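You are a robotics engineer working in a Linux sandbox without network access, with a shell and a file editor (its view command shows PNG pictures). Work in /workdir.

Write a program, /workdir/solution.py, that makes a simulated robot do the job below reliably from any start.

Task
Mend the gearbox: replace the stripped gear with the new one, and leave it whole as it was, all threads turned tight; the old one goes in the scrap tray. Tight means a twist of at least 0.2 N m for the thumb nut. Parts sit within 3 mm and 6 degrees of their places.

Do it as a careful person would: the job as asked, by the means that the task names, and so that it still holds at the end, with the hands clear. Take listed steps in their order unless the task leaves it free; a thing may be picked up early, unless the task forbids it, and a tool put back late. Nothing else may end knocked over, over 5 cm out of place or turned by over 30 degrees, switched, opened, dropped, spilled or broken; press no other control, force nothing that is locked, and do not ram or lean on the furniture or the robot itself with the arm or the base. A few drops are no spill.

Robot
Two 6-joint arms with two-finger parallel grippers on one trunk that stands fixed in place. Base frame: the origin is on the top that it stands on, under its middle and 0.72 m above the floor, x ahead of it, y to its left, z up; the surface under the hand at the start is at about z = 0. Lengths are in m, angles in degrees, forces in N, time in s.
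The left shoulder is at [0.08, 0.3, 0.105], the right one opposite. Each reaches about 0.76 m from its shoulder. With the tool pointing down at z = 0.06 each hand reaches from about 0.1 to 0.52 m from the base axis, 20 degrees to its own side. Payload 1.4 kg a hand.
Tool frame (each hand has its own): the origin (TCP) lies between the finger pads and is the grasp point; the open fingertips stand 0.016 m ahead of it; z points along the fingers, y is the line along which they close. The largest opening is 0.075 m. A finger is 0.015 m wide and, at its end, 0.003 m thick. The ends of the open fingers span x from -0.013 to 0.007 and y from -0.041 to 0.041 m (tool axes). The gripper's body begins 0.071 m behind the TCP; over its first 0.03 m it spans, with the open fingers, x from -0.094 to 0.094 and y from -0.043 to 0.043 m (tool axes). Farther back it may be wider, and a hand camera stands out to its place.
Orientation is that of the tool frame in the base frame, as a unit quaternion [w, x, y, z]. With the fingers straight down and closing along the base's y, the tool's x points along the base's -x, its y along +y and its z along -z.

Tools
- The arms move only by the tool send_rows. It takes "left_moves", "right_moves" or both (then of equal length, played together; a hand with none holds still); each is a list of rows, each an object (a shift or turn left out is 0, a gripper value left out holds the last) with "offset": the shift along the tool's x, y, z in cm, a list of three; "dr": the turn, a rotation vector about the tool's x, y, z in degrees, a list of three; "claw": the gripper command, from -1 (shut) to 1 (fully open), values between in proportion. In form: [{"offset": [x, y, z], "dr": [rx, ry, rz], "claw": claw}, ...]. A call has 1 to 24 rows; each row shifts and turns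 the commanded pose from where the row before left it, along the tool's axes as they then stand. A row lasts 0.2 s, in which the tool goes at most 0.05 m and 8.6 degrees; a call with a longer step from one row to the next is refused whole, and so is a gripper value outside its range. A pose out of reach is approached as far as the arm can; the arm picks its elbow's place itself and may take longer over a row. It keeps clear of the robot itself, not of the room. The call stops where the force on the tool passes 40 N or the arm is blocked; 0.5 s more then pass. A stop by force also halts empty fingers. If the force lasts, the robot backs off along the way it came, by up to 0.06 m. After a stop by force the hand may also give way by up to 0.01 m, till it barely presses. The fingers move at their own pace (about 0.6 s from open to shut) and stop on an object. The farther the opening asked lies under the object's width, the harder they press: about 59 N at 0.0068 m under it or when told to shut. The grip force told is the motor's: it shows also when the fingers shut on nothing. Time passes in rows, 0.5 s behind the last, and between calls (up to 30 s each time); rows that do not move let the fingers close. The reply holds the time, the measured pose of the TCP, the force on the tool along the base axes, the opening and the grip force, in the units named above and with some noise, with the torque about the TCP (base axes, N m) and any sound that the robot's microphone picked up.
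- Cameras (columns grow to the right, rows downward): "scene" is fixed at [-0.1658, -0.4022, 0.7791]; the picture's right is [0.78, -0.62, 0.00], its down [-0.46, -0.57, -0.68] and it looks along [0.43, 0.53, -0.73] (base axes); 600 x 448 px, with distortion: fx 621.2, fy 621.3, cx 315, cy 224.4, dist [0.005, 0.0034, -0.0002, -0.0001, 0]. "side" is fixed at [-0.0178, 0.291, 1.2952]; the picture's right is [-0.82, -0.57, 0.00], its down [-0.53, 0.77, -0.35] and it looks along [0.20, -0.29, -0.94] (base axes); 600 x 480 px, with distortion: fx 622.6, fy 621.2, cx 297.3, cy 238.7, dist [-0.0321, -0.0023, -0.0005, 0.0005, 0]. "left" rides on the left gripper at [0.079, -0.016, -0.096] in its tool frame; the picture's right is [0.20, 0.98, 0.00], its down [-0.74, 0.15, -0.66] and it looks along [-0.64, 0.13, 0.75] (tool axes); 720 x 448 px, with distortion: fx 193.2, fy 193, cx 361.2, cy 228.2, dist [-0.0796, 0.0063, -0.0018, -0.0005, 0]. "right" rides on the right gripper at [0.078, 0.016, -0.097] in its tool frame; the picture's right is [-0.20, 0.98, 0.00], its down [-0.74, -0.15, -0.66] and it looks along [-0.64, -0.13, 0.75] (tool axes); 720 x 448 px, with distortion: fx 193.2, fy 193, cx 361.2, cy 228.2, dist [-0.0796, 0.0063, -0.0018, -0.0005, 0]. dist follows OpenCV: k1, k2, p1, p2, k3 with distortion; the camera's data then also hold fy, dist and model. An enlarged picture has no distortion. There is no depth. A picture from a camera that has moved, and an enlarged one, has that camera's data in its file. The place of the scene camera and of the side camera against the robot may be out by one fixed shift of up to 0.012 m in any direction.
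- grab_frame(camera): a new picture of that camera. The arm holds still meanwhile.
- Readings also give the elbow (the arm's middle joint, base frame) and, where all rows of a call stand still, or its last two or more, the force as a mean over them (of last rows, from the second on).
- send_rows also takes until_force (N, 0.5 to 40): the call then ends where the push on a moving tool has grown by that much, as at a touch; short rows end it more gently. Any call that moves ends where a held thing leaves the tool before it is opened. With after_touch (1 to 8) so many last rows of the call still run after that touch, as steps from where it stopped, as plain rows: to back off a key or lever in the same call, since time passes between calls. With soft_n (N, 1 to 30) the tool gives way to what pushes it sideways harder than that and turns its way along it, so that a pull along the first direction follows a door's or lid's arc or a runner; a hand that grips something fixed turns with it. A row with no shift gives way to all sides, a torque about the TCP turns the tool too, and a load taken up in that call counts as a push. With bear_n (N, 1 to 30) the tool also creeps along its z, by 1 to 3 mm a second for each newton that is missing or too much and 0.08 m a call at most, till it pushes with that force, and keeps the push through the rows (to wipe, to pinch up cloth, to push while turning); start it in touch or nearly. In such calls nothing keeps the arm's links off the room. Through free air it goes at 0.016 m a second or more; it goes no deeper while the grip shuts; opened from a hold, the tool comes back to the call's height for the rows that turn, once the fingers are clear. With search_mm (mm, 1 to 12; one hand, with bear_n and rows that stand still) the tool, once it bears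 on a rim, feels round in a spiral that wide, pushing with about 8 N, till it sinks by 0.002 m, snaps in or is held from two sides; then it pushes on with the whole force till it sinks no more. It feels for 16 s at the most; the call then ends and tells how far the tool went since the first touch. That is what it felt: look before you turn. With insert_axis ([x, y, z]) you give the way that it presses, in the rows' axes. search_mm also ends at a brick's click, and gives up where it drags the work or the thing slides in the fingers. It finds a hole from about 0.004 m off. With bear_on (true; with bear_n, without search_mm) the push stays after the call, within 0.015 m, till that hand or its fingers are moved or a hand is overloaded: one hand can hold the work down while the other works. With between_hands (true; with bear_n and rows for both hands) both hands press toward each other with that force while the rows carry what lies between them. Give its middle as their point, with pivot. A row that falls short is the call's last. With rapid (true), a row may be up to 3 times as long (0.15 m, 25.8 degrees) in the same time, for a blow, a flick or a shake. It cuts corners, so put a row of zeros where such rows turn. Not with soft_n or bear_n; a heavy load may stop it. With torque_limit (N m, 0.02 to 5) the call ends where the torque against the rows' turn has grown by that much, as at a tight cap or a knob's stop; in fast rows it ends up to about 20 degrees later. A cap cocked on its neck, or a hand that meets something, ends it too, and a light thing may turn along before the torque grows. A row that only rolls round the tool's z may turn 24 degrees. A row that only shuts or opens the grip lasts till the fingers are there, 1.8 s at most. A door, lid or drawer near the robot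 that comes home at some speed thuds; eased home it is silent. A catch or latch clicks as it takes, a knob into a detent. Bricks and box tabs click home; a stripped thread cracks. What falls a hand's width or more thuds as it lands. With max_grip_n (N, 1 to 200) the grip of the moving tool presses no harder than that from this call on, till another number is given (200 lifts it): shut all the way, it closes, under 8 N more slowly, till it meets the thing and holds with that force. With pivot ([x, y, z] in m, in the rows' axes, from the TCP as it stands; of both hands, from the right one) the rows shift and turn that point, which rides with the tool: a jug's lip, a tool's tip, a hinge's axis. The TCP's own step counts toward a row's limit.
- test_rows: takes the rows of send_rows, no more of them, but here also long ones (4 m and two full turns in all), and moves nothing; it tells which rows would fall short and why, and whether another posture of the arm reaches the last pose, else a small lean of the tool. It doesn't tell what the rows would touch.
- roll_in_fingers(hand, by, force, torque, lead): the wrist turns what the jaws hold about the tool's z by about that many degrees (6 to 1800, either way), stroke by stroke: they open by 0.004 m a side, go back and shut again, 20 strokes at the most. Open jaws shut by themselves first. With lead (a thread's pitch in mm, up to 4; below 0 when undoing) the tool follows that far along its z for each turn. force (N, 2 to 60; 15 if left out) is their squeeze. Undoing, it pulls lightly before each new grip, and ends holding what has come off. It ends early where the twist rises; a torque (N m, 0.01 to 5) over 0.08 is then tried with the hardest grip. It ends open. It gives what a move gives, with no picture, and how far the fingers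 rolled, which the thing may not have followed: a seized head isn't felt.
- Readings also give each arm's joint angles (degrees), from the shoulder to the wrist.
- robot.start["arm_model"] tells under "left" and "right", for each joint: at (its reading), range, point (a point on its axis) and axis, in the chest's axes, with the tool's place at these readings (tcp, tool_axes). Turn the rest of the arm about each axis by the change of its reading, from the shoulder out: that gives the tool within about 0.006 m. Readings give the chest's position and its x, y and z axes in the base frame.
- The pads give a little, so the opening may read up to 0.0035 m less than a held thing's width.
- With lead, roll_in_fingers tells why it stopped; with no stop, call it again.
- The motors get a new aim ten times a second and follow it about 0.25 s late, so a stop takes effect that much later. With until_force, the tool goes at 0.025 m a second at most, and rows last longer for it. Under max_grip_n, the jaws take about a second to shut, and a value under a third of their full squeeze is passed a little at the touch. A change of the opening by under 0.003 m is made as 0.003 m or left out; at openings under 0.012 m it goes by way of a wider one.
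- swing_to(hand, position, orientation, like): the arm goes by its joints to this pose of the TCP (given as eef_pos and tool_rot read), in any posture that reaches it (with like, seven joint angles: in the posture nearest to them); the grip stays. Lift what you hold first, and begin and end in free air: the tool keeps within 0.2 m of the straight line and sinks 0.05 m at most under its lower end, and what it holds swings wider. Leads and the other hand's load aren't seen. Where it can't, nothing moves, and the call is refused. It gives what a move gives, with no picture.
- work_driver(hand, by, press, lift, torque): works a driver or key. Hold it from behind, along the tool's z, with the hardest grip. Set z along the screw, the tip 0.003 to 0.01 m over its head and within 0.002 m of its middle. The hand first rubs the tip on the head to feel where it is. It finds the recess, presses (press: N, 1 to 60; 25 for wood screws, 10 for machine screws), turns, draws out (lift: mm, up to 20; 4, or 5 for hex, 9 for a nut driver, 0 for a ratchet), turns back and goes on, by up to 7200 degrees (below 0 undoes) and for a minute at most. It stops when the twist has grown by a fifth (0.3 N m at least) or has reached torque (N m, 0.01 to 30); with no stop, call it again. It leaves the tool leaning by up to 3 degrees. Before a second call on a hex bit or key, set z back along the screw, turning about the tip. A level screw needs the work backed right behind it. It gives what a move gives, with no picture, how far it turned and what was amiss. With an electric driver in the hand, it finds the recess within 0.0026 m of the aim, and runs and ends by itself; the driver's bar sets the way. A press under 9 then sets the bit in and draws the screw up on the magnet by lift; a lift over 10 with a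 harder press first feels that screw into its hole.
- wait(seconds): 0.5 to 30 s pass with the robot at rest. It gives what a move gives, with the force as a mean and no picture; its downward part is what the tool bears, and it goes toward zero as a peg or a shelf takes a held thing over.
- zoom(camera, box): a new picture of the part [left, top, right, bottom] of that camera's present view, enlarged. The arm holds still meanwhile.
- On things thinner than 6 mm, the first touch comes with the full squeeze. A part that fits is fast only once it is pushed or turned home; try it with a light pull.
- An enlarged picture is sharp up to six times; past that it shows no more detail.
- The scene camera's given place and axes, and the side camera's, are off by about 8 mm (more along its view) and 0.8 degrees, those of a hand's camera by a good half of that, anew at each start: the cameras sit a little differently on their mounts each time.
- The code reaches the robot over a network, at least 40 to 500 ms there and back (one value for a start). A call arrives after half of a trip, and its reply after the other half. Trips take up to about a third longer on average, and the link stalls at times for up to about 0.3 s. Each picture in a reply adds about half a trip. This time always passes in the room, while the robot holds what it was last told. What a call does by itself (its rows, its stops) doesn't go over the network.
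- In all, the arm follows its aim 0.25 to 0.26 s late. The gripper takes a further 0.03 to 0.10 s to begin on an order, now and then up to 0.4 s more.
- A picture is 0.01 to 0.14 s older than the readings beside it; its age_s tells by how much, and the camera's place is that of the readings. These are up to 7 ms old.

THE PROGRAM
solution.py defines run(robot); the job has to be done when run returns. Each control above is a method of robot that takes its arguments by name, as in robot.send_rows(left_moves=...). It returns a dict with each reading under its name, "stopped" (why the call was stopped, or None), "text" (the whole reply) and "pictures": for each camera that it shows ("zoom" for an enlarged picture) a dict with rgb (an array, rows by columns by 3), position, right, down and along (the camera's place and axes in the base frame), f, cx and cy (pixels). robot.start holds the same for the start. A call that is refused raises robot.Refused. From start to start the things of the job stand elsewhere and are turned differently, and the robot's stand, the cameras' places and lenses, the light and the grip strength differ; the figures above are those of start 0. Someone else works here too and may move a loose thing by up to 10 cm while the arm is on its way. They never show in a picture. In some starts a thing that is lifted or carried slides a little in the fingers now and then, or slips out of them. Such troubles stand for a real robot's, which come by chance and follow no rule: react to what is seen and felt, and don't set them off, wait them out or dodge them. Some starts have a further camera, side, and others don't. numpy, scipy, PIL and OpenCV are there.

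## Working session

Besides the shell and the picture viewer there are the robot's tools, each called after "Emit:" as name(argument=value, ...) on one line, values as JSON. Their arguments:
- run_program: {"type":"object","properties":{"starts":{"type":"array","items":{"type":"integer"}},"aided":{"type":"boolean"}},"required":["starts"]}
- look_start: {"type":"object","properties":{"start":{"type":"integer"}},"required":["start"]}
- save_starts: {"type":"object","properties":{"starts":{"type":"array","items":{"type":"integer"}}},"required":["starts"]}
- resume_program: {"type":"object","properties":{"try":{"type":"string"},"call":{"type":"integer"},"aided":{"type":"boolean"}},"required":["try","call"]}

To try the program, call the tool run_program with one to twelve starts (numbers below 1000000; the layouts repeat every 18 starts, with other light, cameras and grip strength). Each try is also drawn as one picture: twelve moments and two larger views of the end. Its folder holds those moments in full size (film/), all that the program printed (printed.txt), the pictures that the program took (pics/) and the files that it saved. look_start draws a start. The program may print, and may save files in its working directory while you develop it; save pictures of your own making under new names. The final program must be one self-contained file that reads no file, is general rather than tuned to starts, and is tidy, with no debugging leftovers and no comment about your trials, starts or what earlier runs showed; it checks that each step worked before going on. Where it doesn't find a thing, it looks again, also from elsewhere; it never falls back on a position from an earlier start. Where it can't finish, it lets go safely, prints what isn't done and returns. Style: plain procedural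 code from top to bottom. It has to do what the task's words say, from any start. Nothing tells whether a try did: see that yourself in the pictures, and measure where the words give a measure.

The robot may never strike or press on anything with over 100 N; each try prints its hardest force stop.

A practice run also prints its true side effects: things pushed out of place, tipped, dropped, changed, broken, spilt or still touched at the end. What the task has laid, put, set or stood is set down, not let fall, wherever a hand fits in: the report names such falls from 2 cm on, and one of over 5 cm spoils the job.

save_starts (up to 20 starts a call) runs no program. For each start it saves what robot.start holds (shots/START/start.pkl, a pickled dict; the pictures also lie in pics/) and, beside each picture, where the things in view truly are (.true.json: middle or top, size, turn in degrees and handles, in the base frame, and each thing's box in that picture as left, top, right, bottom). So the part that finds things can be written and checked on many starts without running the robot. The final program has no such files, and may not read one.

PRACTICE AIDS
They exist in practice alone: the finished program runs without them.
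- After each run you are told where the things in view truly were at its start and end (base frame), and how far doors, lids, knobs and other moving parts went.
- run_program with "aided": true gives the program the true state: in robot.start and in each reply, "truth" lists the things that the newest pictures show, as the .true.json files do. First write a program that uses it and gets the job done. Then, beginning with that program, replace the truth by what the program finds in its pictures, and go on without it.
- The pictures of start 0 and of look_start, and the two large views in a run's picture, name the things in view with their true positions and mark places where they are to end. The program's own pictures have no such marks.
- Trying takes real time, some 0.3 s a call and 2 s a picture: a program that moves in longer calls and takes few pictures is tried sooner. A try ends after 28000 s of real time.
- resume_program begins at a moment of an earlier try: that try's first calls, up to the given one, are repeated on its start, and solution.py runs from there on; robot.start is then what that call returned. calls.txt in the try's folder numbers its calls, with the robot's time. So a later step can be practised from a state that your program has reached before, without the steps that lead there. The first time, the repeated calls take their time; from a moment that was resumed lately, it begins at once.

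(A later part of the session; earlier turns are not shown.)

Emit:
run_program(starts=[2], aided=true)

```text
start 2: the program ran to its end; ended at 2 s after 7 calls; force stops 0; side effects: none; picture: runs/002_start2/film.png
truly, at the start (base frame, m): gearbox base middle [0.183, 0.05, 0.038], turned -92.0 degrees; output gear middle [0.181, -0.01, 0.054], turned -92.0 degrees; gear middle [0.385, -0.149, 0.016], turned -153.0 degrees; blue gear middle [0.184, 0.075, 0.04], turned -92.0 degrees; pillar middle [0.188, 0.162, 0.035], turned -92.0 degrees; gearbox cover middle [0.183, 0.05, 0.063], turned -92.0 degrees; thumb nut middle [0.188, 0.162, 0.07], turned -92.0 degrees; thumb nut middle [0.179, -0.062, 0.07], turned -92.0 degrees; winch motor middle [0.186, 0.117, 0.082], turned -92.0 degrees; spool middle [0.181, -0.01, 0.088], turned -92.0 degrees; stripped gear middle [0.182, 0.033, 0.03], turned -92.0 degrees; scrap tray top [0.379, 0.045, 0.004], turned -138.0 degrees; scrap tray middle [0.379, 0.045, 0.015], turned -138.0 degrees; leaflet middle [0.6, -0.103, 0.133], turned -95.0 degrees
truly, at the end (base frame, m): gearbox base middle [0.183, 0.05, 0.038], turned -92.0 degrees; output gear middle [0.181, -0.01, 0.054], turned -92.0 degrees; gear middle [0.385, -0.149, 0.016], turned -153.0 degrees; blue gear middle [0.184, 0.075, 0.04], turned -92.0 degrees; pillar middle [0.188, 0.162, 0.035], turned -92.0 degrees; gearbox cover middle [0.183, 0.05, 0.063], turned -92.0 degrees; thumb nut middle [0.188, 0.162, 0.07], turned -92.0 degrees; thumb nut middle [0.179, -0.062, 0.07], turned -92.0 degrees; winch motor middle [0.186, 0.117, 0.082], turned -92.0 degrees; spool middle [0.181, -0.01, 0.088], turned -92.0 degrees; stripped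 gear middle [0.182, 0.033, 0.03], turned -92.0 degrees; scrap tray top [0.379, 0.045, 0.004], turned -138.0 degrees; scrap tray middle [0.379, 0.045, 0.015], turned -138.0 degrees; leaflet middle [0.6, -0.103, 0.133], turned -95.0 degrees
['Refused', '__class__', '__delattr__', '__dict__', '__dir__', '__doc__', '__eq__', '__firstlineno__', '__format__', '__ge__', '__getattr__', '__getattribute__', '__getstate__', '__gt__', '__hash__', '__init__', '__init_subclass__', '__le__', '__lt__', '__module__', '__ne__', '__new__', '__reduce__', '__reduce_ex__', '__repr__', '__setattr__', '__sizeof__', '__static_attributes__', '__str__', '__subclasshook__', '__weakref__', '_answer', '_n', 'start']
leaf {'position': array([-0.0779,  0.4838,  0.7746]), 'right': array([-0.8438, -0.5367,  0.    ]), 'down': array([-0.3889,  0.6114, -0.6892]), 'along': array([ 0.3699, -0.5815, -0.7246]), 'f': 1263.0, 'cx': 634.8, 'cy': 455.6, 'age_s': 0.045, 'rgb': (447, 600, 3)} None
leaf1 {'position': array([-0.0779,  0.4838,  0.7746]), 'right': array([-0.8438, -0.5367,  0.    ]), 'down': array([-0.3889,  0.6114, -0.6892]), 'along': array([ 0.3699, -0.5815, -0.7246]), 'f': 3085.9, 'cx': 1465.8, 'cy': 716.2, 'age_s': 0.039, 'rgb': (447, 600, 3)} None
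leaf2 {'position': array([-0.0779,  0.4838,  0.7746]), 'right': array([-0.8438, -0.5367,  0.    ]), 'down': array([-0.3889,  0.6114, -0.6892]), 'along': array([ 0.3699, -0.5815, -0.7246]), 'f': 3088.9, 'cx': 970.5, 'cy': 1015.0, 'age_s': 0.082, 'rgb': (447, 600, 3)} None
leaf3 {'position': array([-0.0779,  0.4838,  0.7746]), 'right': array([-0.8438, -0.5367,  0.    ]), 'down': array([-0.3889,  0.6114, -0.6892]), 'along': array([ 0.3699, -0.5815, -0.7246]), 'f': 3085.9, 'cx': 1267.8, 'cy': 468.4, 'age_s': 0.038, 'rgb': (447, 600, 3)} None
leaf4 {'position': array([-0.0779,  0.4838,  0.7746]), 'right': array([-0.8438, -0.5367,  0.    ]), 'down': array([-0.3889,  0.6114, -0.6892]), 'along': array([ 0.3699, -0.5815, -0.7246]), 'f': 3085.9, 'cx': 821.4, 'cy': 716.6, 'age_s': 0.102, 'rgb': (447, 600, 3)} None
box {'position': array([-0.0779,  0.4838,  0.7746]), 'right': array([-0.8438, -0.5367,  0.    ]), 'down': array([-0.3889,  0.6114, -0.6892]), 'along': array([ 0.3699, -0.5815, -0.7246]), 'f': 1633.7, 'cx': 286.7, 'cy': -41.2, 'age_s': 0.038, 'rgb': (447, 600, 3)} None
gear {'position': array([-0.0779,  0.4838,  0.7746]), 'right': array([-0.8438, -0.5367,  0.    ]), 'down': array([-0.3889,  0.6114, -0.6892]), 'along': array([ 0.3699, -0.5815, -0.7246]), 'f': 5554.7, 'cx': 523.3, 'cy': 441.4, 'age_s': 0.102, 'rgb': (447, 600, 3)} None
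```

```bash
cd /workdir; ls -R runs/002_start2 | head -50; cat runs/002_start2/calls.txt; cat > mont.py <<'E'
import sys
from PIL import Image
out=sys.argv[1]; cols=int(sys.argv[2]); fs=sys.argv[3:]
ims=[Image.open(f).convert('RGB') for f in fs]
W=max(i.width for i in ims);H=max(i.height for i in ims)
rows=(len(ims)+cols-1)//cols
M=Image.new('RGB',(W*cols,H*rows))
for k,i in enumerate(ims): M.paste(i,((k%cols)*W,(k//cols)*H))
M.save(out)
E
d=runs/002_start2; python3 mont.py v/a.png 3 $(find $d -name 'leaf*.png' | sort) $(find $d -name box.png)
```

```text
runs/002_start2:
box.png
calls.txt
film
film.png
gear.png
leaf.png
leaf1.png
leaf2.png
leaf3.png
leaf4.png
pics
printed.txt
solution.py

runs/002_start2/film:
00_0s.png
01_0s.png
02_0s.png
03_0s.png
04_0s.png
05_0s.png
06_2s.png
07_2s.png
08_2s.png
09_2s.png
10_2s.png
11_2s.png

runs/002_start2/pics:
000_left.json
000_left.png
000_right.json
000_right.png
000_scene.json
000_scene.png
000_side.json
000_side.png
001_zoom.json
001_zoom.png
002_zoom.json
002_zoom.png
003_zoom.json
003_zoom.png
004_zoom.json
004_zoom.png
005_zoom.json
005_zoom.png
006_zoom.json
006_zoom.png
1 0.1 s zoom
2 0.4 s zoom
3 0.7 s zoom
4 1.0 s zoom
5 1.3 s zoom
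6 1.6 s zoom
7 1.9 s zoom
```

View /workdir/v/a.png

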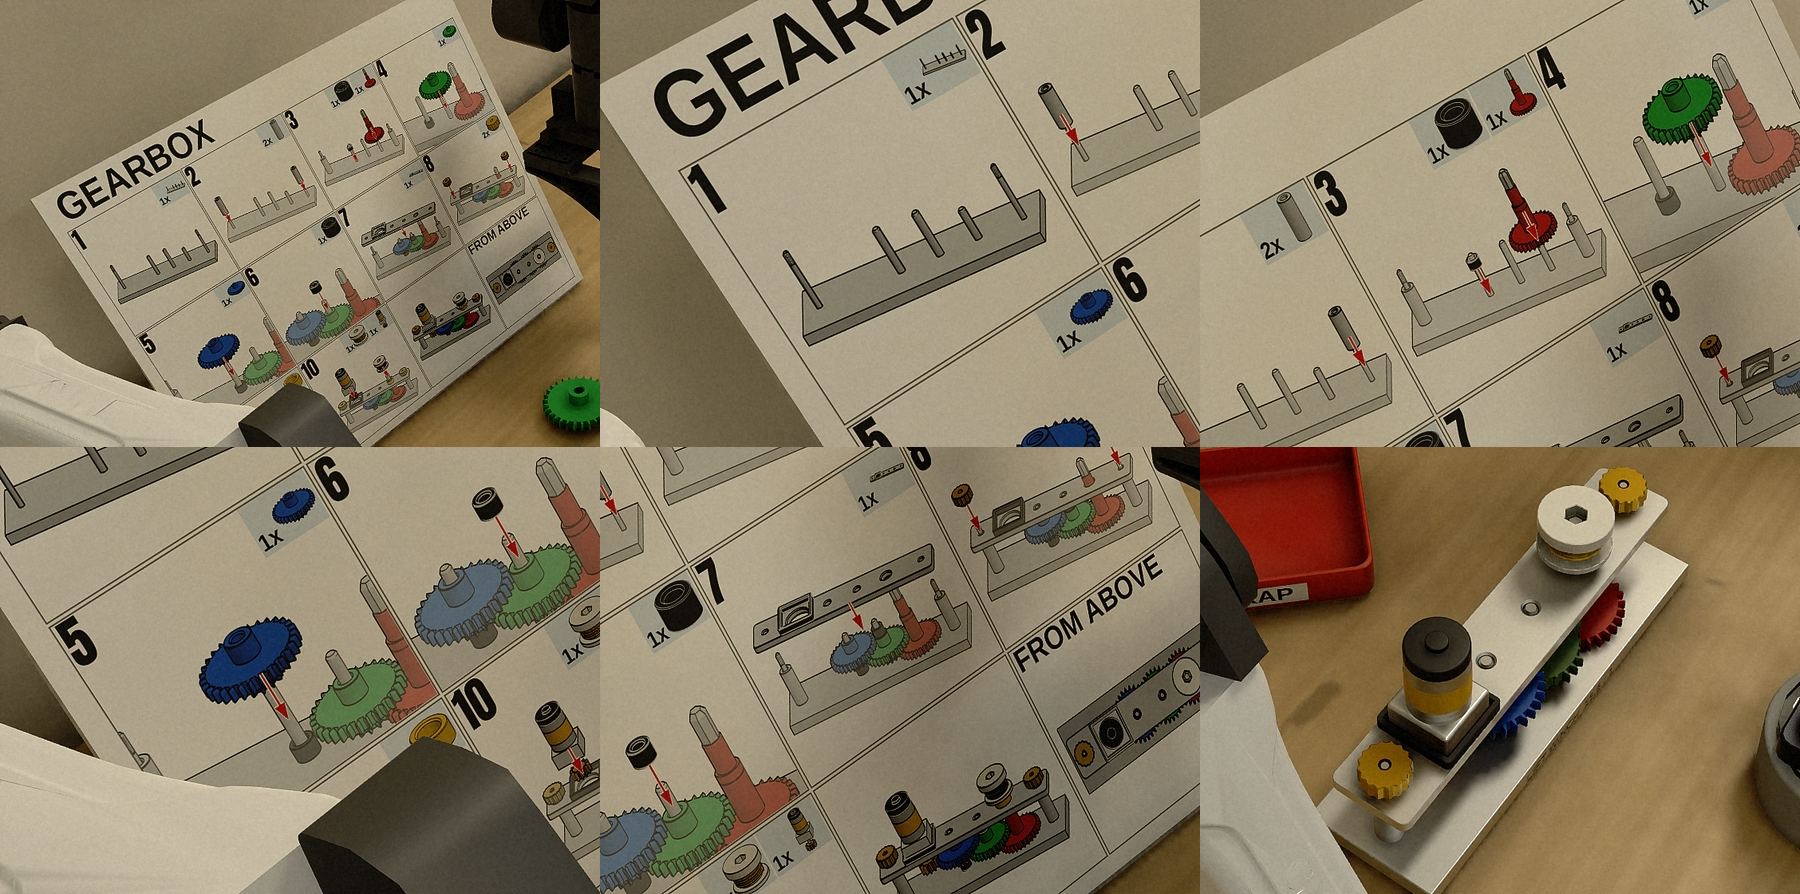

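```bash
cd /workdir; cat > solution.py <<'E'
import numpy as np, cv2, pickle
from PIL import Image
def proj(p,X):
    d=np.array(X)-p['position']; z=d@p['along']
    return np.array([p['cx']+p['f']*(d@p['right'])/z, p['cy']+p['f']*(d@p['down'])/z]), z
def run(robot):
    tr={t['name']:t for t in robot.start['truth'] if 'centre' in t}
    print(robot.start['truth'])
    def z(cam, X, half, name):
        p=robot.start['pictures'][cam]
        c,d=proj(p,X); h=half*p['f']/d
        box=[int(c[0]-h),int(c[1]-h*.75),int(c[0]+h),int(c[1]+h*.75)]
        try:
            r = robot.zoom(camera=cam, box=box)
        except robot.Refused as e:
            print(e); return
        p = r['pictures']['zoom']
        Image.fromarray(p['rgb']).save(name+'.png')
    for n in ('winch motor','stripped gear','spool','gear'):
        if n in tr: z('scene',np.array(tr[n]['centre'])-[0,0,0.015*(n in('spool','winch motor'))],0.065,'z_'+n.replace(' ','_'))
E
```

```text
(no output)
```

Emit:
run_program(starts=[4,1], aided=true)

```text
start 4: the program ran to its end; ended at 2 s after 4 calls; force stops 0; side effects: none; picture: runs/003_start4/film.png
truly, at the start (base frame, m): gearbox base middle [0.316, -0.17, 0.038], turned -76.0 degrees; output gear middle [0.331, -0.228, 0.054], turned -76.0 degrees; spacer middle [0.31, -0.146, 0.019], turned -76.0 degrees; gear middle [0.176, -0.063, 0.016], turned 59.0 degrees; blue gear middle [0.31, -0.146, 0.04], turned -76.0 degrees; pillar middle [0.289, -0.061, 0.035], turned -76.0 degrees; pillar middle [0.344, -0.279, 0.035], turned -76.0 degrees; gearbox cover middle [0.316, -0.17, 0.063], turned -76.0 degrees; shaft collar middle [0.331, -0.228, 0.068], turned -76.0 degrees; thumb nut middle [0.289, -0.061, 0.07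], turned -76.0 degrees; thumb nut middle [0.344, -0.279, 0.07], turned -76.0 degrees; winch motor middle [0.3, -0.105, 0.082], turned -76.0 degrees; spool middle [0.331, -0.228, 0.088], turned -76.0 degrees; stripped gear middle [0.321, -0.187, 0.03], turned -76.0 degrees; scrap tray top [0.324, 0.16, 0.004], turned -87.0 degrees; scrap tray middle [0.324, 0.16, 0.015], turned -87.0 degrees
truly, at the end (base frame, m): gearbox base middle [0.316, -0.17, 0.038], turned -76.0 degrees; output gear middle [0.331, -0.228, 0.054], turned -76.0 degrees; spacer middle [0.31, -0.146, 0.019], turned -76.0 degrees; gear middle [0.176, -0.063, 0.016], turned 59.0 degrees; blue gear middle [0.31, -0.146, 0.04], turned -76.0 degrees; pillar middle [0.289, -0.061, 0.035], turned -76.0 degrees; pillar middle [0.344, -0.279, 0.035], turned -76.0 degrees; gearbox cover middle [0.316, -0.17, 0.063], turned -76.0 degrees; shaft collar middle [0.331, -0.228, 0.068], turned -76.0 degrees; thumb nut middle [0.289, -0.061, 0.07], turned -76.0 degrees; thumb nut middle [0.344, -0.279, 0.07], turned -76.0 degrees; winch motor middle [0.3, -0.105, 0.082], turned -76.0 degrees; spool middle [0.331, -0.228, 0.088], turned -76.0 degrees; stripped gear middle [0.321, -0.187, 0.03], turned -76.0 degrees; scrap tray top [0.324, 0.16, 0.004], turned -87.0 degrees; scrap tray middle [0.324, 0.16, 0.015], turned -87.0 degrees
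[{'name': 'gearbox base', 'centre': [0.316, -0.17, 0.038], 'size': [0.26, 0.08, 0.076], 'yaw': -76.0, 'tilt': 0, 'foot_top_z': [0.0, 0.076]}, {'name': 'output gear', 'centre': [0.331, -0.228, 0.054], 'size': [0.064, 0.064, 0.08], 'yaw': -76.0, 'tilt': 0, 'foot_top_z': [0.014, 0.094]}, {'name': 'spacer', 'centre': [0.31, -0.146, 0.019], 'size': [0.016, 0.016, 0.01], 'yaw': -76.0, 'tilt': 0, 'foot_top_z': [0.014, 0.024]}, {'name': 'gear', 'centre': [0.176, -0.063, 0.016], 'size': [0.064, 0.064, 0.031], 'yaw': 59.0, 'tilt': 0, 'foot_top_z': [0.0, 0.031]}, {'name': 'blue gear', 'centre': [0.31, -0.146, 0.04], 'size': [0.064, 0.064, 0.031], 'yaw': -76.0, 'tilt': 0, 'foot_top_z': [0.024, 0.055]}, {'name': 'pillar', 'centre': [0.289, -0.061, 0.035], 'size': [0.016, 0.016, 0.042], 'yaw': -76.0, 'tilt': 0, 'foot_top_z': [0.014, 0.056]}, {'name': 'pillar', 'centre': [0.344, -0.279, 0.035], 'size': [0.016, 0.016, 0.042], 'yaw': -76.0, 'tilt': 0, 'foot_top_z': [0.014, 0.056]}, {'name': 'gearbox cover', 'centre': [0.316, -0.17, 0.063], 'size': [0.256, 0.048, 0.014], 'yaw': -76.0, 'tilt': 0, 'foot_top_z': [0.056, 0.07]}, {'name': 'shaft collar', 'centre': [0.331, -0.228, 0.068], 'size': [0.024, 0.024, 0.01], 'yaw': -76.0, 'tilt': 0, 'foot_top_z': [0.063, 0.073]}, {'name': 'thumb nut', 'centre': [0.289, -0.061, 0.07], 'size': [0.027, 0.027, 0.014], 'yaw': -76.0, 'tilt': 0, 'foot_top_z': [0.063, 0.077]}, {'name': 'thumb nut', 'centre': [0.344, -0.279, 0.07], 'size': [0.027, 0.027, 0.014], 'yaw': -76.0, 'tilt': 0, 'foot_top_z': [0.063, 0.077]}, {'name': 'winch motor', 'centre': [0.3, -0.105, 0.082], 'size': [0.038, 0.038, 0.096], 'yaw': -76.0, 'tilt': 0, 'foot_top_z': [0.034, 0.13]}, {'name': 'spool', 'centre': [0.331, -0.228, 0.088], 'size': [0.042, 0.042, 0.026], 'yaw': -76.0, 'tilt':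 0, 'foot_top_z': [0.075, 0.101]}, {'name': 'stripped gear', 'centre': [0.321, -0.187, 0.03], 'size': [0.064, 0.064, 0.031], 'yaw': -76.0, 'tilt': 0, 'foot_top_z': [0.014, 0.045]}, {'name': 'scrap tray', 'top': [0.324, 0.16, 0.004], 'size': [0.144, 0.104], 'yaw': -87.0}, {'name': 'scrap tray', 'centre': [0.324, 0.16, 0.015], 'size': [0.15, 0.11, 0.03], 'yaw': -87.0, 'tilt': 0, 'foot_top_z': [0.0, 0.03]}]

start 1: the program ran to its end; ended at 2 s after 4 calls; force stops 0; side effects: none; picture: runs/003_start1/film.png
truly, at the start (base frame, m): gearbox base middle [0.235, 0.218, 0.038], turned -129.0 degrees; output gear middle [0.197, 0.171, 0.054], turned -129.0 degrees; spacer middle [0.25, 0.238, 0.019], turned -129.0 degrees; gear middle [0.325, -0.007, 0.016], turned -3.0 degrees; blue gear middle [0.25, 0.238, 0.04], turned -129.0 degrees; pillar middle [0.305, 0.306, 0.035], turned -129.0 degrees; pillar middle [0.165, 0.131, 0.035], turned -129.0 degrees; gearbox cover middle [0.235, 0.218, 0.063], turned -129.0 degrees; shaft collar middle [0.197, 0.171, 0.068], turned -129.0 degrees; thumb nut middle [0.305, 0.306, 0.07], turned -129.0 degrees; thumb nut middle [0.165, 0.131, 0.07], turned -129.0 degrees; winch motor middle [0.277, 0.271, 0.082], turned -129.0 degrees; spool middle [0.197, 0.171, 0.088], turned -129.0 degrees; stripped gear middle [0.224, 0.204, 0.03], turned -129.0 degrees; scrap tray top [0.274, 0.51, 0.004], turned -87.0 degrees; leaflet middle [0.52, 0.267, 0.133], turned -84.0 degrees
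truly, at the end (base frame, m): gearbox base middle [0.235, 0.218, 0.038], turned -129.0 degrees; output gear middle [0.197, 0.171, 0.054], turned -129.0 degrees; spacer middle [0.25, 0.238, 0.019], turned -129.0 degrees; gear middle [0.325, -0.007, 0.016], turned -3.0 degrees; blue gear middle [0.25, 0.238, 0.04], turned -129.0 degrees; pillar middle [0.305, 0.306, 0.035], turned -129.0 degrees; pillar middle [0.165, 0.131, 0.035], turned -129.0 degrees; gearbox cover middle [0.235, 0.218, 0.063], turned -129.0 degrees; shaft collar middle [0.197, 0.171, 0.068], turned -129.0 degrees; thumb nut middle [0.305, 0.306, 0.07], turned -129.0 degrees; thumb nut middle [0.165, 0.131, 0.07], turned -129.0 degrees; winch motor middle [0.277, 0.271, 0.082], turned -129.0 degrees; spool middle [0.197, 0.171, 0.088], turned -129.0 degrees; stripped gear middle [0.224, 0.204, 0.03], turned -129.0 degrees; scrap tray top [0.274, 0.51, 0.004], turned -87.0 degrees; leaflet middle [0.52, 0.267, 0.133], turned -84.0 degrees
[{'name': 'gearbox base', 'centre': [0.235, 0.218, 0.038], 'size': [0.26, 0.08, 0.076], 'yaw': -129.0, 'tilt': 0, 'foot_top_z': [0.0, 0.076]}, {'name': 'output gear', 'centre': [0.197, 0.171, 0.054], 'size': [0.064, 0.064, 0.08], 'yaw': -129.0, 'tilt': 0, 'foot_top_z': [0.014, 0.094]}, {'name': 'spacer', 'centre': [0.25, 0.238, 0.019], 'size': [0.016, 0.016, 0.01], 'yaw': -129.0, 'tilt': 0, 'foot_top_z': [0.014, 0.024]}, {'name': 'gear', 'centre': [0.325, -0.007, 0.016], 'size': [0.064, 0.064, 0.031], 'yaw': -3.0, 'tilt': 0, 'foot_top_z': [0.0, 0.031]}, {'name': 'blue gear', 'centre': [0.25, 0.238, 0.04], 'size': [0.064, 0.064, 0.031], 'yaw': -129.0, 'tilt': 0, 'foot_top_z': [0.024, 0.055]}, {'name': 'pillar', 'centre': [0.305, 0.306, 0.035], 'size': [0.016, 0.016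, 0.042], 'yaw': -129.0, 'tilt': 0, 'foot_top_z': [0.014, 0.056]}, {'name': 'pillar', 'centre': [0.165, 0.131, 0.035], 'size': [0.016, 0.016, 0.042], 'yaw': -129.0, 'tilt': 0, 'foot_top_z': [0.014, 0.056]}, {'name': 'gearbox cover', 'centre': [0.235, 0.218, 0.063], 'size': [0.256, 0.048, 0.014], 'yaw': -129.0, 'tilt': 0, 'foot_top_z': [0.056, 0.07]}, {'name': 'shaft collar', 'centre': [0.197, 0.171, 0.068], 'size': [0.024, 0.024, 0.01], 'yaw': -129.0, 'tilt': 0, 'foot_top_z': [0.063, 0.073]}, {'name': 'thumb nut', 'centre': [0.305, 0.306, 0.07], 'size': [0.027, 0.027, 0.014], 'yaw': -129.0, 'tilt': 0, 'foot_top_z': [0.063, 0.077]}, {'name': 'thumb nut', 'centre': [0.165, 0.131, 0.07], 'size': [0.027, 0.027, 0.014], 'yaw': -129.0, 'tilt': 0, 'foot_top_z': [0.063, 0.077]}, {'name': 'winch motor', 'centre': [0.277, 0.271, 0.082], 'size': [0.038, 0.038, 0.096], 'yaw': -129.0, 'tilt': 0, 'foot_top_z': [0.034, 0.13]}, {'name': 'spool', 'centre': [0.197, 0.171, 0.088], 'size': [0.042, 0.042, 0.026], 'yaw': -129.0, 'tilt': 0, 'foot_top_z': [0.075, 0.101]}, {'name': 'stripped gear', 'centre': [0.224, 0.204, 0.03], 'size': [0.064, 0.064, 0.031], 'yaw': -129.0, 'tilt': 0, 'foot_top_z': [0.014, 0.045]}, {'name': 'scrap tray', 'top': [0.274, 0.51, 0.004], 'size': [0.144, 0.104], 'yaw': -87.0}, {'name': 'leaflet', 'centre': [0.52, 0.267, 0.133], 'size': [0.42, 0.193, 0.265], 'yaw': -84.0, 'tilt': 0, 'foot_top_z': [0.0, 0.265]}]
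```

```bash
cd /workdir; python3 mont.py v/a.png 3 runs/003_start4/z_{winch_motor,stripped_gear,spool}.png runs/003_start1/z_{winch_motor,stripped_gear,spool}.png runs/003_start4/z_gear.png runs/003_start1/z_gear.png runs/002_start2/gear.png
```

```text
(no output)
```

View /workdir/v/a.png

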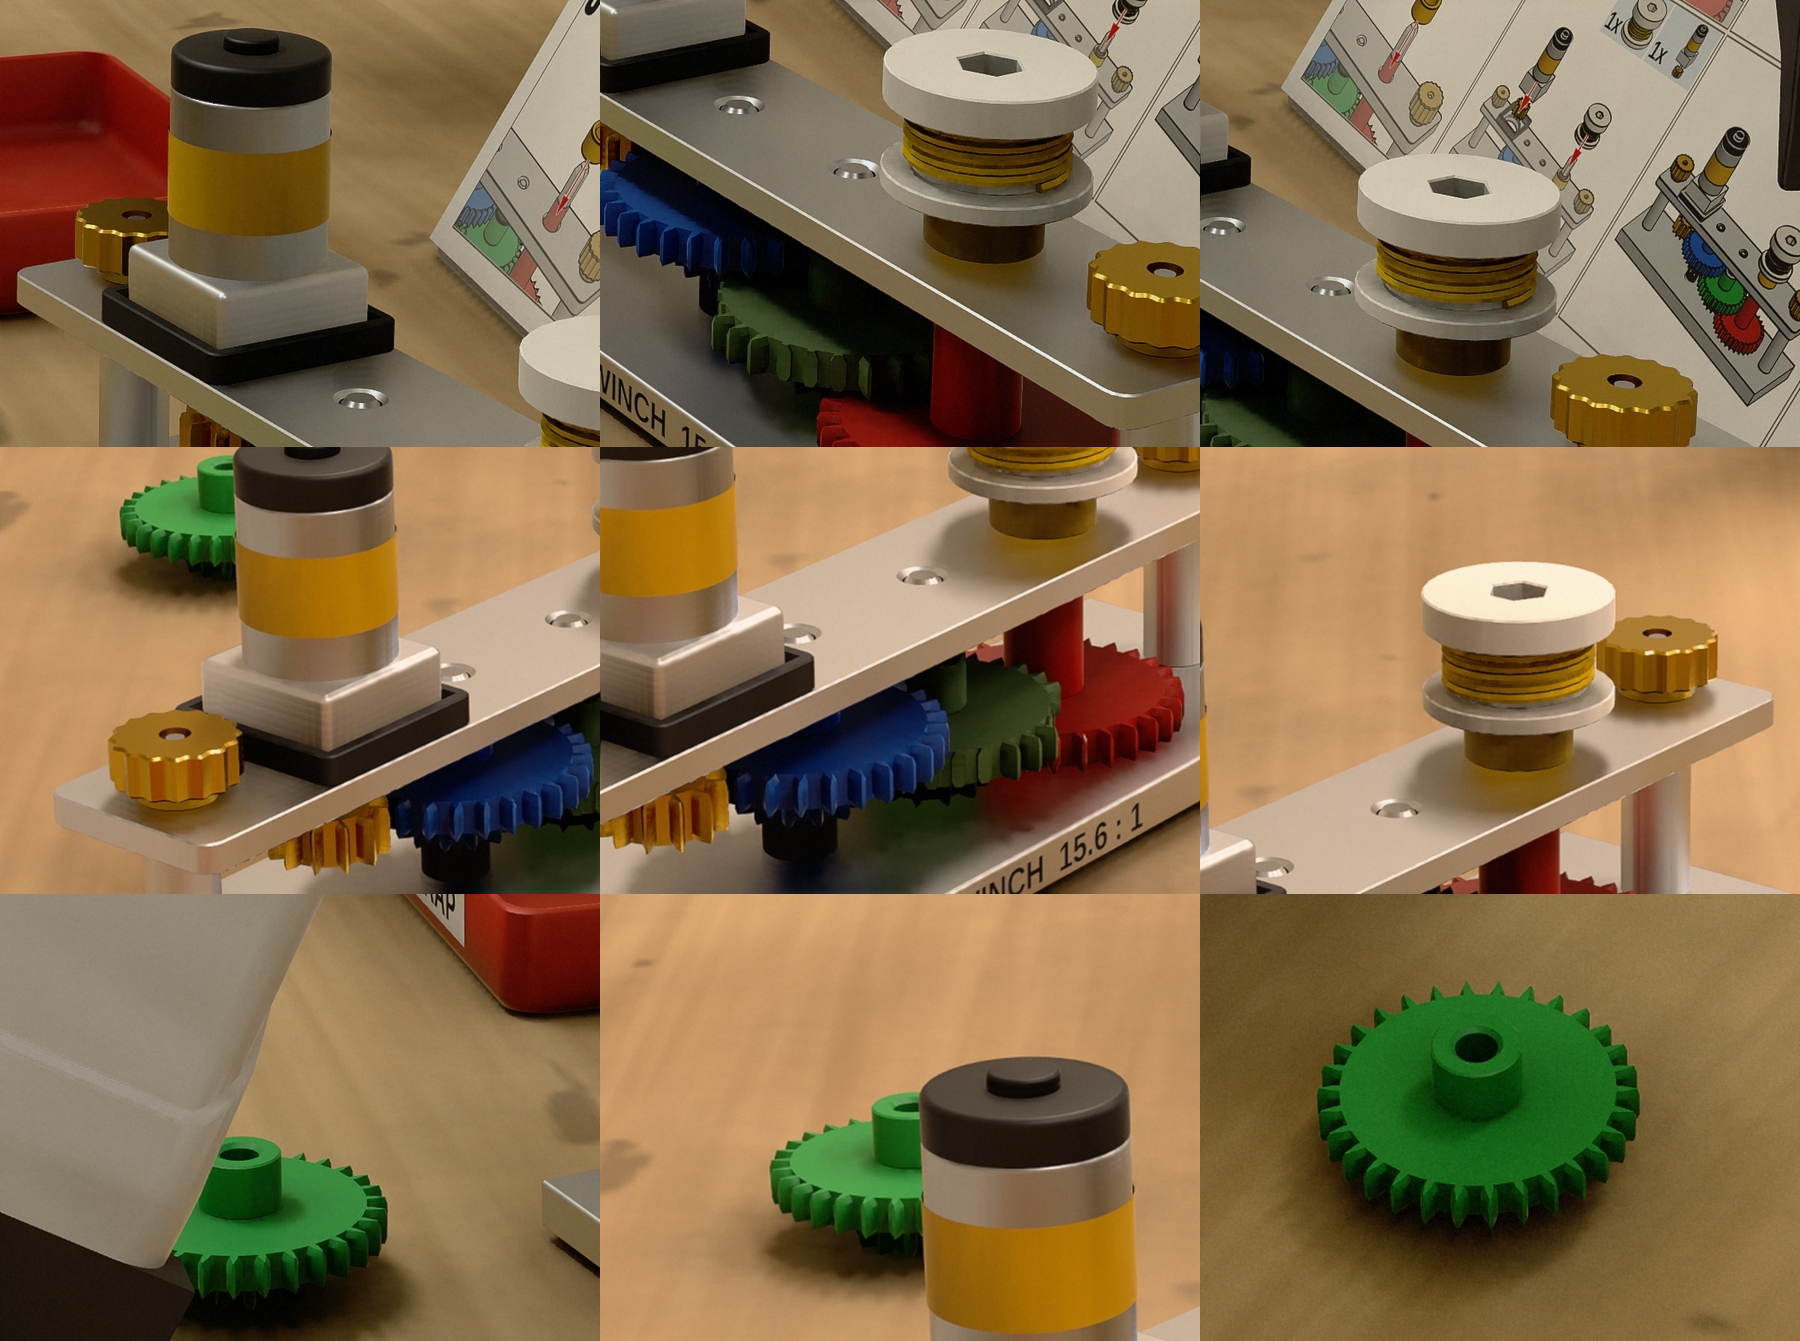

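```bash
cd /workdir; cat > kin.py <<'E'
import numpy as np
from scipy.spatial.transform import Rotation as Rot
def rv(v): return Rot.from_rotvec(v).as_matrix()
def pose(R,p):
    T=np.eye(4); T[:3,:3]=R; T[:3,3]=p; return T
USED=[0,1,3,4,5,6]
def make_arm(start,h):
    m=start['arm_model'][h]; c=np.array(start['chest position'])
    ax=np.array(m['axis'])[USED]; ax/=np.linalg.norm(ax,axis=1)[:,None]
    R=Rot.from_matrix(np.array(m['tool_axes']).T).as_matrix()
    return dict(at=np.radians(m['at'])[USED],lim=np.radians(m['range'])[USED],pt=np.array(m['point'])[USED]+c,ax=ax,T=pose(R,np.array(m['tcp'])+c))
def fk(a,q):
    T=np.eye(4); P=[];A=[]
    for i in range(6):
        P.append(T[:3,:3]@a['pt'][i]+T[:3,3]); A.append(T[:3,:3]@a['ax'][i])
        R=rv(a['ax'][i]*(q[i]-a['at'][i]))
        T=T@pose(R,a['pt'][i]-R@a['pt'][i])
    T=T@a['T']; P=np.array(P);A=np.array(A)
    J=np.vstack([np.cross(A,T[:3,3]-P).T,A.T])
    return T,J,P
def ik(a,T,q):
    q=q.copy()
    for _ in range(60):
        F,J,_p=fk(a,q)
        e=np.r_[T[:3,3]-F[:3,3],Rot.from_matrix(T[:3,:3]@F[:3,:3].T).as_rotvec()]
        if np.abs(e).max()<1e-6: return q,True
        dq=np.linalg.solve(J.T@J+1e-5*np.eye(6),J.T@e)
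        q=np.clip(q+dq*min(1,.4/np.abs(dq).max()),a['lim'][:,0],a['lim'][:,1])
    return q,False
def down(yaw): return rv([0,0,yaw])@np.diag([-1.,1,-1])
E
python3 -c "
from kin import *
import pickle
np.set_printoptions(precision=3,suppress=True)
s=pickle.load(open('shots/0/start.pkl','rb'))
a=make_arm(s,'left')
for z in (0.02,0.06,0.1,0.14,0.18,0.22,0.26):
    ok=[]
    for r in np.arange(0.05,0.6,0.01):
        q,g=ik(a,pose(down(0),[0.06+r,0.3,z]),a['at'])
        if g: ok.append((r,np.degrees(q)))
    if ok: print(z,ok[0],ok[-1])
for r in (0.2,0.3,0.4,0.45): print(r,np.degrees(ik(a,pose(down(0),[0.06+r,0.3,0.08]),a['at'])[0]))
for i in range(18):
    s=pickle.load(open(f'shots/{i}/start.pkl','rb'))
    p=s['pictures']['left']
    print(i,s['arm_model']['left']['point'][0],s['arm_model']['right']['point'][0],p['rgb'].shape,p['f'],p['cx'],p['cy'],p['dist'],s['pictures']['scene']['rgb'].shape, s['left_opening'])
"
```

```text
0.02 (np.float64(0.05), array([ -0.008, -41.41 , 154.933,  66.476,  89.996,  -0.008])) (np.float64(0.4600000000000001), array([-0.004, 62.349, 33.954, 83.696, 89.996, -0.004]))
0.06 (np.float64(0.05), array([ -0.008, -42.476, 146.119,  76.356,  89.996,  -0.008])) (np.float64(0.44000000000000006), array([-0.004, 54.647, 39.412, 85.94 , 89.996, -0.004]))
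0.1 (np.float64(0.05), array([ -0.008, -41.638, 136.749,  84.888,  89.996,  -0.008])) (np.float64(0.4100000000000001), array([-0.004, 44.908, 47.819, 87.273, 89.996, -0.004]))
0.14 (np.float64(0.09000000000000001), array([ -0.007, -30.438, 123.316,  87.122,  89.996,  -0.007])) (np.float64(0.36000000000000004), array([-0.004, 31.155, 61.328, 87.516, 89.996, -0.004]))
0.18 (np.float64(0.22000000000000003), array([-0.005, -0.656, 92.691, 87.964, 89.996, -0.005])) (np.float64(0.23000000000000004), array([-0.005,  1.518, 90.5  , 87.982, 89.996, -0.005]))
0.2 [ -0.005  -5.157 119.817  65.339  89.996  -0.005]
0.3 [-0.004 16.413 96.012 67.574 89.996 -0.004]
0.4 [-0.004 40.704 59.622 79.674 89.996 -0.004]
0.45 [-0.004 69.539  5.121 88.    89.996 -0.004]
0 [0.06, 0.3, -0.0409] [0.06, -0.3, -0.0409] (448, 720, 3) 193.2 361.2 228.2 [-0.08   0.006 -0.002 -0.001  0.   ] (448, 600, 3) 0.075
1 [0.06, 0.3, -0.0409] [0.06, -0.3, -0.0409] (448, 720, 3) 193.2 361.2 228.2 [-0.08   0.006 -0.002 -0.001  0.   ] (448, 600, 3) 0.0749
2 [0.06, 0.3, -0.0409] [0.06, -0.3, -0.0409] (448, 720, 3) 193.2 361.2 228.2 [-0.08   0.006 -0.002 -0.001  0.   ] (448, 600, 3) 0.0751
3 [0.06, 0.3, -0.0409] [0.06, -0.3, -0.0409] (448, 720, 3) 193.2 361.2 228.2 [-0.08   0.006 -0.002 -0.001  0.   ] (448, 600, 3) 0.0749
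4 [0.06, 0.3, -0.0409] [0.06, -0.3, -0.0409] (448, 720, 3) 193.2 361.2 228.2 [-0.08   0.006 -0.002 -0.001  0.   ] (448, 600, 3) 0.0751
5 [0.06, 0.3, -0.0409] [0.06, -0.3, -0.0409] (448, 720, 3) 193.2 361.2 228.2 [-0.08   0.006 -0.002 -0.001  0.   ] (448, 600, 3) 0.075
6 [0.06, 0.3, -0.0409] [0.06, -0.3, -0.0409] (448, 720, 3) 193.2 361.2 228.2 [-0.08   0.006 -0.002 -0.001  0.   ] (448, 600, 3) 0.0749
7 [0.06, 0.3, -0.0409] [0.06, -0.3, -0.0409] (448, 720, 3) 193.2 361.2 228.2 [-0.08   0.006 -0.002 -0.001  0.   ] (448, 600, 3) 0.0749
8 [0.06, 0.3, -0.0409] [0.06, -0.3, -0.0409] (448, 720, 3) 193.2 361.2 228.2 [-0.08   0.006 -0.002 -0.001  0.   ] (448, 600, 3) 0.075
9 [0.06, 0.3, -0.0409] [0.06, -0.3, -0.0409] (448, 720, 3) 193.2 361.2 228.2 [-0.08   0.006 -0.002 -0.001  0.   ] (448, 600, 3) 0.0749
10 [0.06, 0.3, -0.0409] [0.06, -0.3, -0.0409] (448, 720, 3) 193.2 361.2 228.2 [-0.08   0.006 -0.002 -0.001  0.   ] (448, 600, 3) 0.075
11 [0.06, 0.3, -0.0409] [0.06, -0.3, -0.0409] (448, 720, 3) 193.2 361.2 228.2 [-0.08   0.006 -0.002 -0.001  0.   ] (448, 600, 3) 0.0751
12 [0.06, 0.3, -0.0409] [0.06, -0.3, -0.0409] (448, 720, 3) 193.2 361.2 228.2 [-0.08   0.006 -0.002 -0.001  0.   ] (448, 600, 3) 0.075
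13 [0.06, 0.3, -0.0409] [0.06, -0.3, -0.0409] (448, 720, 3) 193.2 361.2 228.2 [-0.08   0.006 -0.002 -0.001  0.   ] (448, 600, 3) 0.075
14 [0.06, 0.3, -0.0409] [0.06, -0.3, -0.0409] (448, 720, 3) 193.2 361.2 228.2 [-0.08   0.006 -0.002 -0.001  0.   ] (448, 600, 3) 0.075
15 [0.06, 0.3, -0.0409] [0.06, -0.3, -0.0409] (448, 720, 3) 193.2 361.2 228.2 [-0.08   0.006 -0.002 -0.001  0.   ] (448, 600, 3) 0.075
16 [0.06, 0.3, -0.0409] [0.06, -0.3, -0.0409] (448, 720, 3) 193.2 361.2 228.2 [-0.08   0.006 -0.002 -0.001  0.   ] (448, 600, 3) 0.0751
17 [0.06, 0.3, -0.0409] [0.06, -0.3, -0.0409] (448, 720, 3) 193.2 361.2 228.2 [-0.08   0.006 -0.002 -0.001  0.   ] (448, 600, 3) 0.0749
```

```bash
cd /workdir; cat > lay.py <<'E'
import json,glob,pickle,numpy as np
def truth(s):
    th={}
    for f in glob.glob(f'/workdir/shots/{s%18}/pics/*.true.json'):
        for t in json.load(open(f))['things']:
            if 'centre' in t: th[t['name']]=t
            elif t['name'] not in th: th[t['name']]=dict(t,centre=t['top'])
    return th
if __name__=='__main__':
  import matplotlib; 
E
python3 -c "
from lay import *
for s in range(18):
    th=truth(s); b=th['gearbox base']; y=np.radians(b['yaw']); u=np.array([np.cos(y),np.sin(y)])
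    pts=[np.array(b['centre'][:2])+u*k for k in (-.112,-.067,-.0245,0,.018,.0605,.112)]+[np.array(th['gear']['centre'][:2]),np.array(th['scrap tray']['centre'][:2])]
    print(s,int(b['yaw']),'L',' '.join('%3d'%(1000*np.linalg.norm(p-[.06,.3])) for p in pts),' R',' '.join('%3d'%(1000*np.linalg.norm(p-[.06,-.3])) for p in pts))
"; python3 -c "import matplotlib; print(matplotlib.__version__)"; pip list 2>/dev/null | head -50; which gcc g++ cc
```

```text
0 -88 L 389 415 443 460 472 504 544 509 231  R 522 489 461 445 434 410 385 217 487
1 -129 L 245 219 200 193 189 188 198 405 299  R 652 610 569 546 529 490 443 395 837
2 -92 L 187 221 257 278 294 333 381 554 408  R 479 435 394 370 353 313 266 358 469
3 -108 L 329 354 380 397 409 441 481 609 267  R 420 376 336 312 295 256 210 276 619
4 -76 L 427 470 511 535 552 593 644 381 298  R 330 309 293 287 283 279 283 263 530
5 -143 L 318 312 312 314 317 328 348 611 214  R 459 417 379 357 341 305 263 196 646
6 -80 L 261 304 345 369 387 428 479 588 267  R 389 350 315 295 282 251 220 203 619
7 -119 L 303 316 332 344 354 379 412 593 267  R 461 416 374 349 331 289 237 182 619
8 -134 L 420 407 400 398 397 399 407 493 189  R 566 521 479 454 436 394 342 177 634
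9 -118 L 349 364 383 395 405 431 465 709 267  R 433 388 346 322 304 262 212 367 619
10 -109 L 269 294 321 339 352 385 427 560 267  R 434 389 347 322 305 262 212 239 619
11 -109 L 350 362 378 389 398 421 453 633 267  R 516 473 433 410 393 354 308 289 619
12 -85 L 388 424 460 482 497 535 582 531 232  R 408 378 352 338 329 311 295 126 553
13 -121 L 314 319 329 337 344 363 392 541 214  R 503 458 416 391 373 331 279 180 646
14 -104 L 495 520 547 563 575 605 643 417 267  R 418 385 357 341 331 309 288 279 619
15 -50 L 171 204 238 259 275 314 361 406 336  R 617 593 573 563 555 540 526 359 886
16 -55 L 193 238 280 304 322 365 416 676 270  R 480 453 430 419 411 395 382 318 710
17 -128 L 330 297 268 253 243 223 209 411 299  R 748 705 663 640 622 581 532 305 837Traceback (most recent call last):
  File "<string>", line 1, in <module>
    import matplotlib; print(matplotlib.__version__)
    ^^^^^^^^^^^^^^^^^
ModuleNotFoundError: No module named 'matplotlib'
which: no gcc in (/usr/local/sbin:/usr/local/bin:/usr/sbin:/usr/bin:/sbin:/bin)
which: no g++ in (/usr/local/sbin:/usr/local/bin:/usr/sbin:/usr/bin:/sbin:/bin)
which: no cc in (/usr/local/sbin:/usr/local/bin:/usr/sbin:/usr/bin:/sbin:/bin)
```

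```bash
cd /workdir; cat > exp_base.py <<'E'
import pickle
from PIL import Image
LOG=[]
def Tread(r,h):
    w,x,y,z=r[h+'_tool_rot']
    return pose(Rot.from_quat([x,y,z,w]).as_matrix(),r[h+'_eef_pos'])
def rows_to(A,B,step=0.04,turn=7.5,claw=None):
    d=B[:3,3]-A[:3,3]; w=Rot.from_matrix(A[:3,:3].T@B[:3,:3]).as_rotvec()
    n=max(1,int(np.ceil(np.linalg.norm(d)/step)),int(np.ceil(np.degrees(np.linalg.norm(w))/turn)))
    rows=[]
    for i in range(n):
        R=A[:3,:3]@rv(w*i/n)
        row={'offset':[float(v) for v in R.T@d/n*100],'dr':[float(v) for v in np.degrees(w)/n]}
        if claw is not None: row['claw']=claw
        rows.append(row)
    return rows
class Ex:
    def __init__(s,robot):
        s.robot=robot; s.cmd={h:Tread(robot.start,h) for h in ('left','right')}; s.last=robot.start
    def rec(s,tag,r,h=None):
        LOG.append(dict(tag=tag,h=h,cmd={k:v.copy() for k,v in s.cmd.items()},r=r))
        if 'time' in r: s.last=r
    def go(s,h,T,tag='go',step=0.04,claw=None,extra=0,**kw):
        rows=rows_to(s.cmd[h],T,step=step,claw=claw)+[{}]*extra
        s.cmd[h]=T.copy()
        while rows:
            r=s.robot.send_rows(**{h+'_moves':rows[:24]},**kw); rows=rows[24:]
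        s.rec(tag,r,h); return r
    def by(s,h,d,**kw):
        T=s.cmd[h].copy(); T[:3,3]+=d; return s.go(h,T,**kw)
    def pic(s,cam,tag,box=None):
        r=s.robot.grab_frame(camera=cam) if box is None else s.robot.zoom(camera=cam,box=box)
        p=list(r['pictures'].values())[0]
        Image.fromarray(p['rgb']).save(tag+'.png'); LOG.append(dict(tag=tag,pic=p,last={k:v for k,v in s.last.items() if k!='pictures'},r={k:v for k,v in r.items() if k!='pictures'}))
        return p
    def save(s): pickle.dump(LOG,open('log.pkl','wb'))
E
cat > e1.py <<'E'
def run(robot):
    e=Ex(robot); h='right'
    try:
        r=e.go(h,pose(down(0),[0.33,-0.25,0.12]))
        print(r['text'],list(r),list(r.get('pictures',{})))
        for i in range(3): e.by(h,[0,0,0],tag='zero')
        for ax in range(3):
            for sg,n in ((1,8),(-1,12),(1,4)):
                for i in range(n):
                    d=np.zeros(3); d[ax]=0.001*sg; e.by(h,d,tag=f's{ax}{sg}')
        for d in ([0,0,-.03],[0,0,.03],[.03,0,0],[-.03,0,0],[0,.03,0],[0,-.03,0]):
            e.by(h,d,tag='big'); e.by(h,[0,0,0],tag='zero')
        r=e.go(h,pose(down(0)@rv([0,-.3,0]),[0.30,-0.25,0.20]))
        p=e.pic(h,'a0')
        print(LOG[-1]['r'])
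        for c in (1,0,-.5,-1):
            r=e.by(h,[0,0,0],claw=c,extra=3); print(r['right_opening'],r['right_gripper_force'],r['time'])
            e.pic(h,f'f{c}',[240,140,480,290])
    finally: e.save()
E
cat kin.py exp_base.py e1.py > solution.py
```

```text
(no output)
```

Emit:
run_program(starts=[3])

```text
start 3: the program ran to its end; ended at 80 s after 98 calls; force stops 0; side effects: none; picture: runs/004_start3/film.png
truly, at the start (base frame, m): gearbox base middle [0.248, -0.05, 0.038], turned -108.0 degrees; output gear middle [0.229, -0.108, 0.054], turned -108.0 degrees; spacer middle [0.256, -0.027, 0.019], turned -108.0 degrees; gear middle [0.331, -0.246, 0.016], turned 177.0 degrees; blue gear middle [0.256, -0.027, 0.04], turned -108.0 degrees; pillar middle [0.213, -0.157, 0.035], turned -108.0 degrees; gearbox cover middle [0.248, -0.05, 0.063], turned -108.0 degrees; shaft collar middle [0.229, -0.108, 0.068], turned -108.0 degrees; thumb nut middle [0.284, 0.056, 0.07], turned -108.0 degrees; thumb nut middle [0.213, -0.157, 0.07], turned -108.0 degrees; winch motor middle [0.27, 0.013, 0.082], turned -108.0 degrees; spool middle [0.229, -0.108, 0.088], turned -108.0 degrees; stripped gear middle [0.243, -0.067, 0.03], turned -108.0 degrees; scrap tray top [0.324, 0.26, 0.004], turned -87.0 degrees; scrap tray middle [0.324, 0.26, 0.015], turned -87.0 degrees; leaflet middle [0.574, -0.05, 0.133], turned -86.0 degrees
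truly, at the end (base frame, m): gearbox base middle [0.248, -0.05, 0.038], turned -108.0 degrees; output gear middle [0.229, -0.108, 0.054], turned -108.0 degrees; spacer middle [0.256, -0.027, 0.019], turned -108.0 degrees; gear middle [0.331, -0.246, 0.016], turned 177.0 degrees; blue gear middle [0.256, -0.027, 0.04], turned -108.0 degrees; pillar middle [0.213, -0.157, 0.035], turned -108.0 degrees; gearbox cover middle [0.248, -0.05, 0.063], turned -108.0 degrees; shaft collar middle [0.229, -0.108, 0.068], turned -108.0 degrees; thumb nut middle [0.284, 0.056, 0.07], turned -108.0 degrees; thumb nut middle [0.213, -0.157, 0.07], turned -108.0 degrees; winch motor middle [0.27, 0.013, 0.082], turned -108.0 degrees; spool middle [0.229, -0.108, 0.088], turned -108.0 degrees; stripped gear middle [0.243, -0.067, 0.03], turned -108.0 degrees; scrap tray top [0.324, 0.26, 0.004], turned -87.0 degrees; scrap tray middle [0.324, 0.26, 0.015], turned -87.0 degrees; leaflet middle [0.574, -0.05, 0.133], turned -86.0 degrees
time: 1.2
left_eef_pos: [0.3982, 0.2945, 0.113]
left_tool_rot: [-0.006, -0.001, 1.0, -0.005]
left_contact_force: [-0.1, -0.2, -1.0]
left_torque: [0.02, 0.01, -0.04]
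left_opening: 0.0749
left_gripper_force: 0.1
left_joint angles: [0.6, 25.4, 0.0, 76.3, 79.0, 89.4, 0.7]
left_elbow: [0.1931, 0.2991, 0.3441]
right_eef_pos: [0.3299, -0.2531, 0.1182]
right_tool_rot: [-0.004, -0.003, 1.0, 0.004]
right_contact_force: [1.9, 0.0, 1.0]
right_torque: [0.05, 0.03, 0.02]
right_opening: 0.0749
right_gripper_force: 0.1
right_joint angles: [8.3, 10.2, 0.0, 95.1, 75.1, 89.6, 8.0]
right_elbow: [0.1259, -0.2899, 0.3649]
right joints allow a turn about the tool's z of: [110.0, -130.0]
chest position: [0.0, 0.0001, 0.1049]
chest axes: [[1.0, 0.0, 0.0], [0.0, 1.0, 0.0], [0.0, 0.0, 1.0]] ['stopped', 'text', 'time', 'left_eef_pos', 'left_tool_rot', 'left_contact_force', 'left_torque', 'left_opening', 'left_gripper_force', 'left_joint angles', 'left_elbow', 'right_eef_pos', 'right_tool_rot', 'right_contact_force', 'right_torque', 'right_opening', 'right_gripper_force', 'right_joint angles', 'right_elbow', "right joints allow a turn about the tool's z of", 'chest position', 'chest axes', 'pictures'] []
{'stopped': None, 'text': 'taken', 'taken': ''}
0.0749 0.1 74.5
0.0379 0.0 76.4
0.019 0.1 78.3
0.0 45.4 80.2
```

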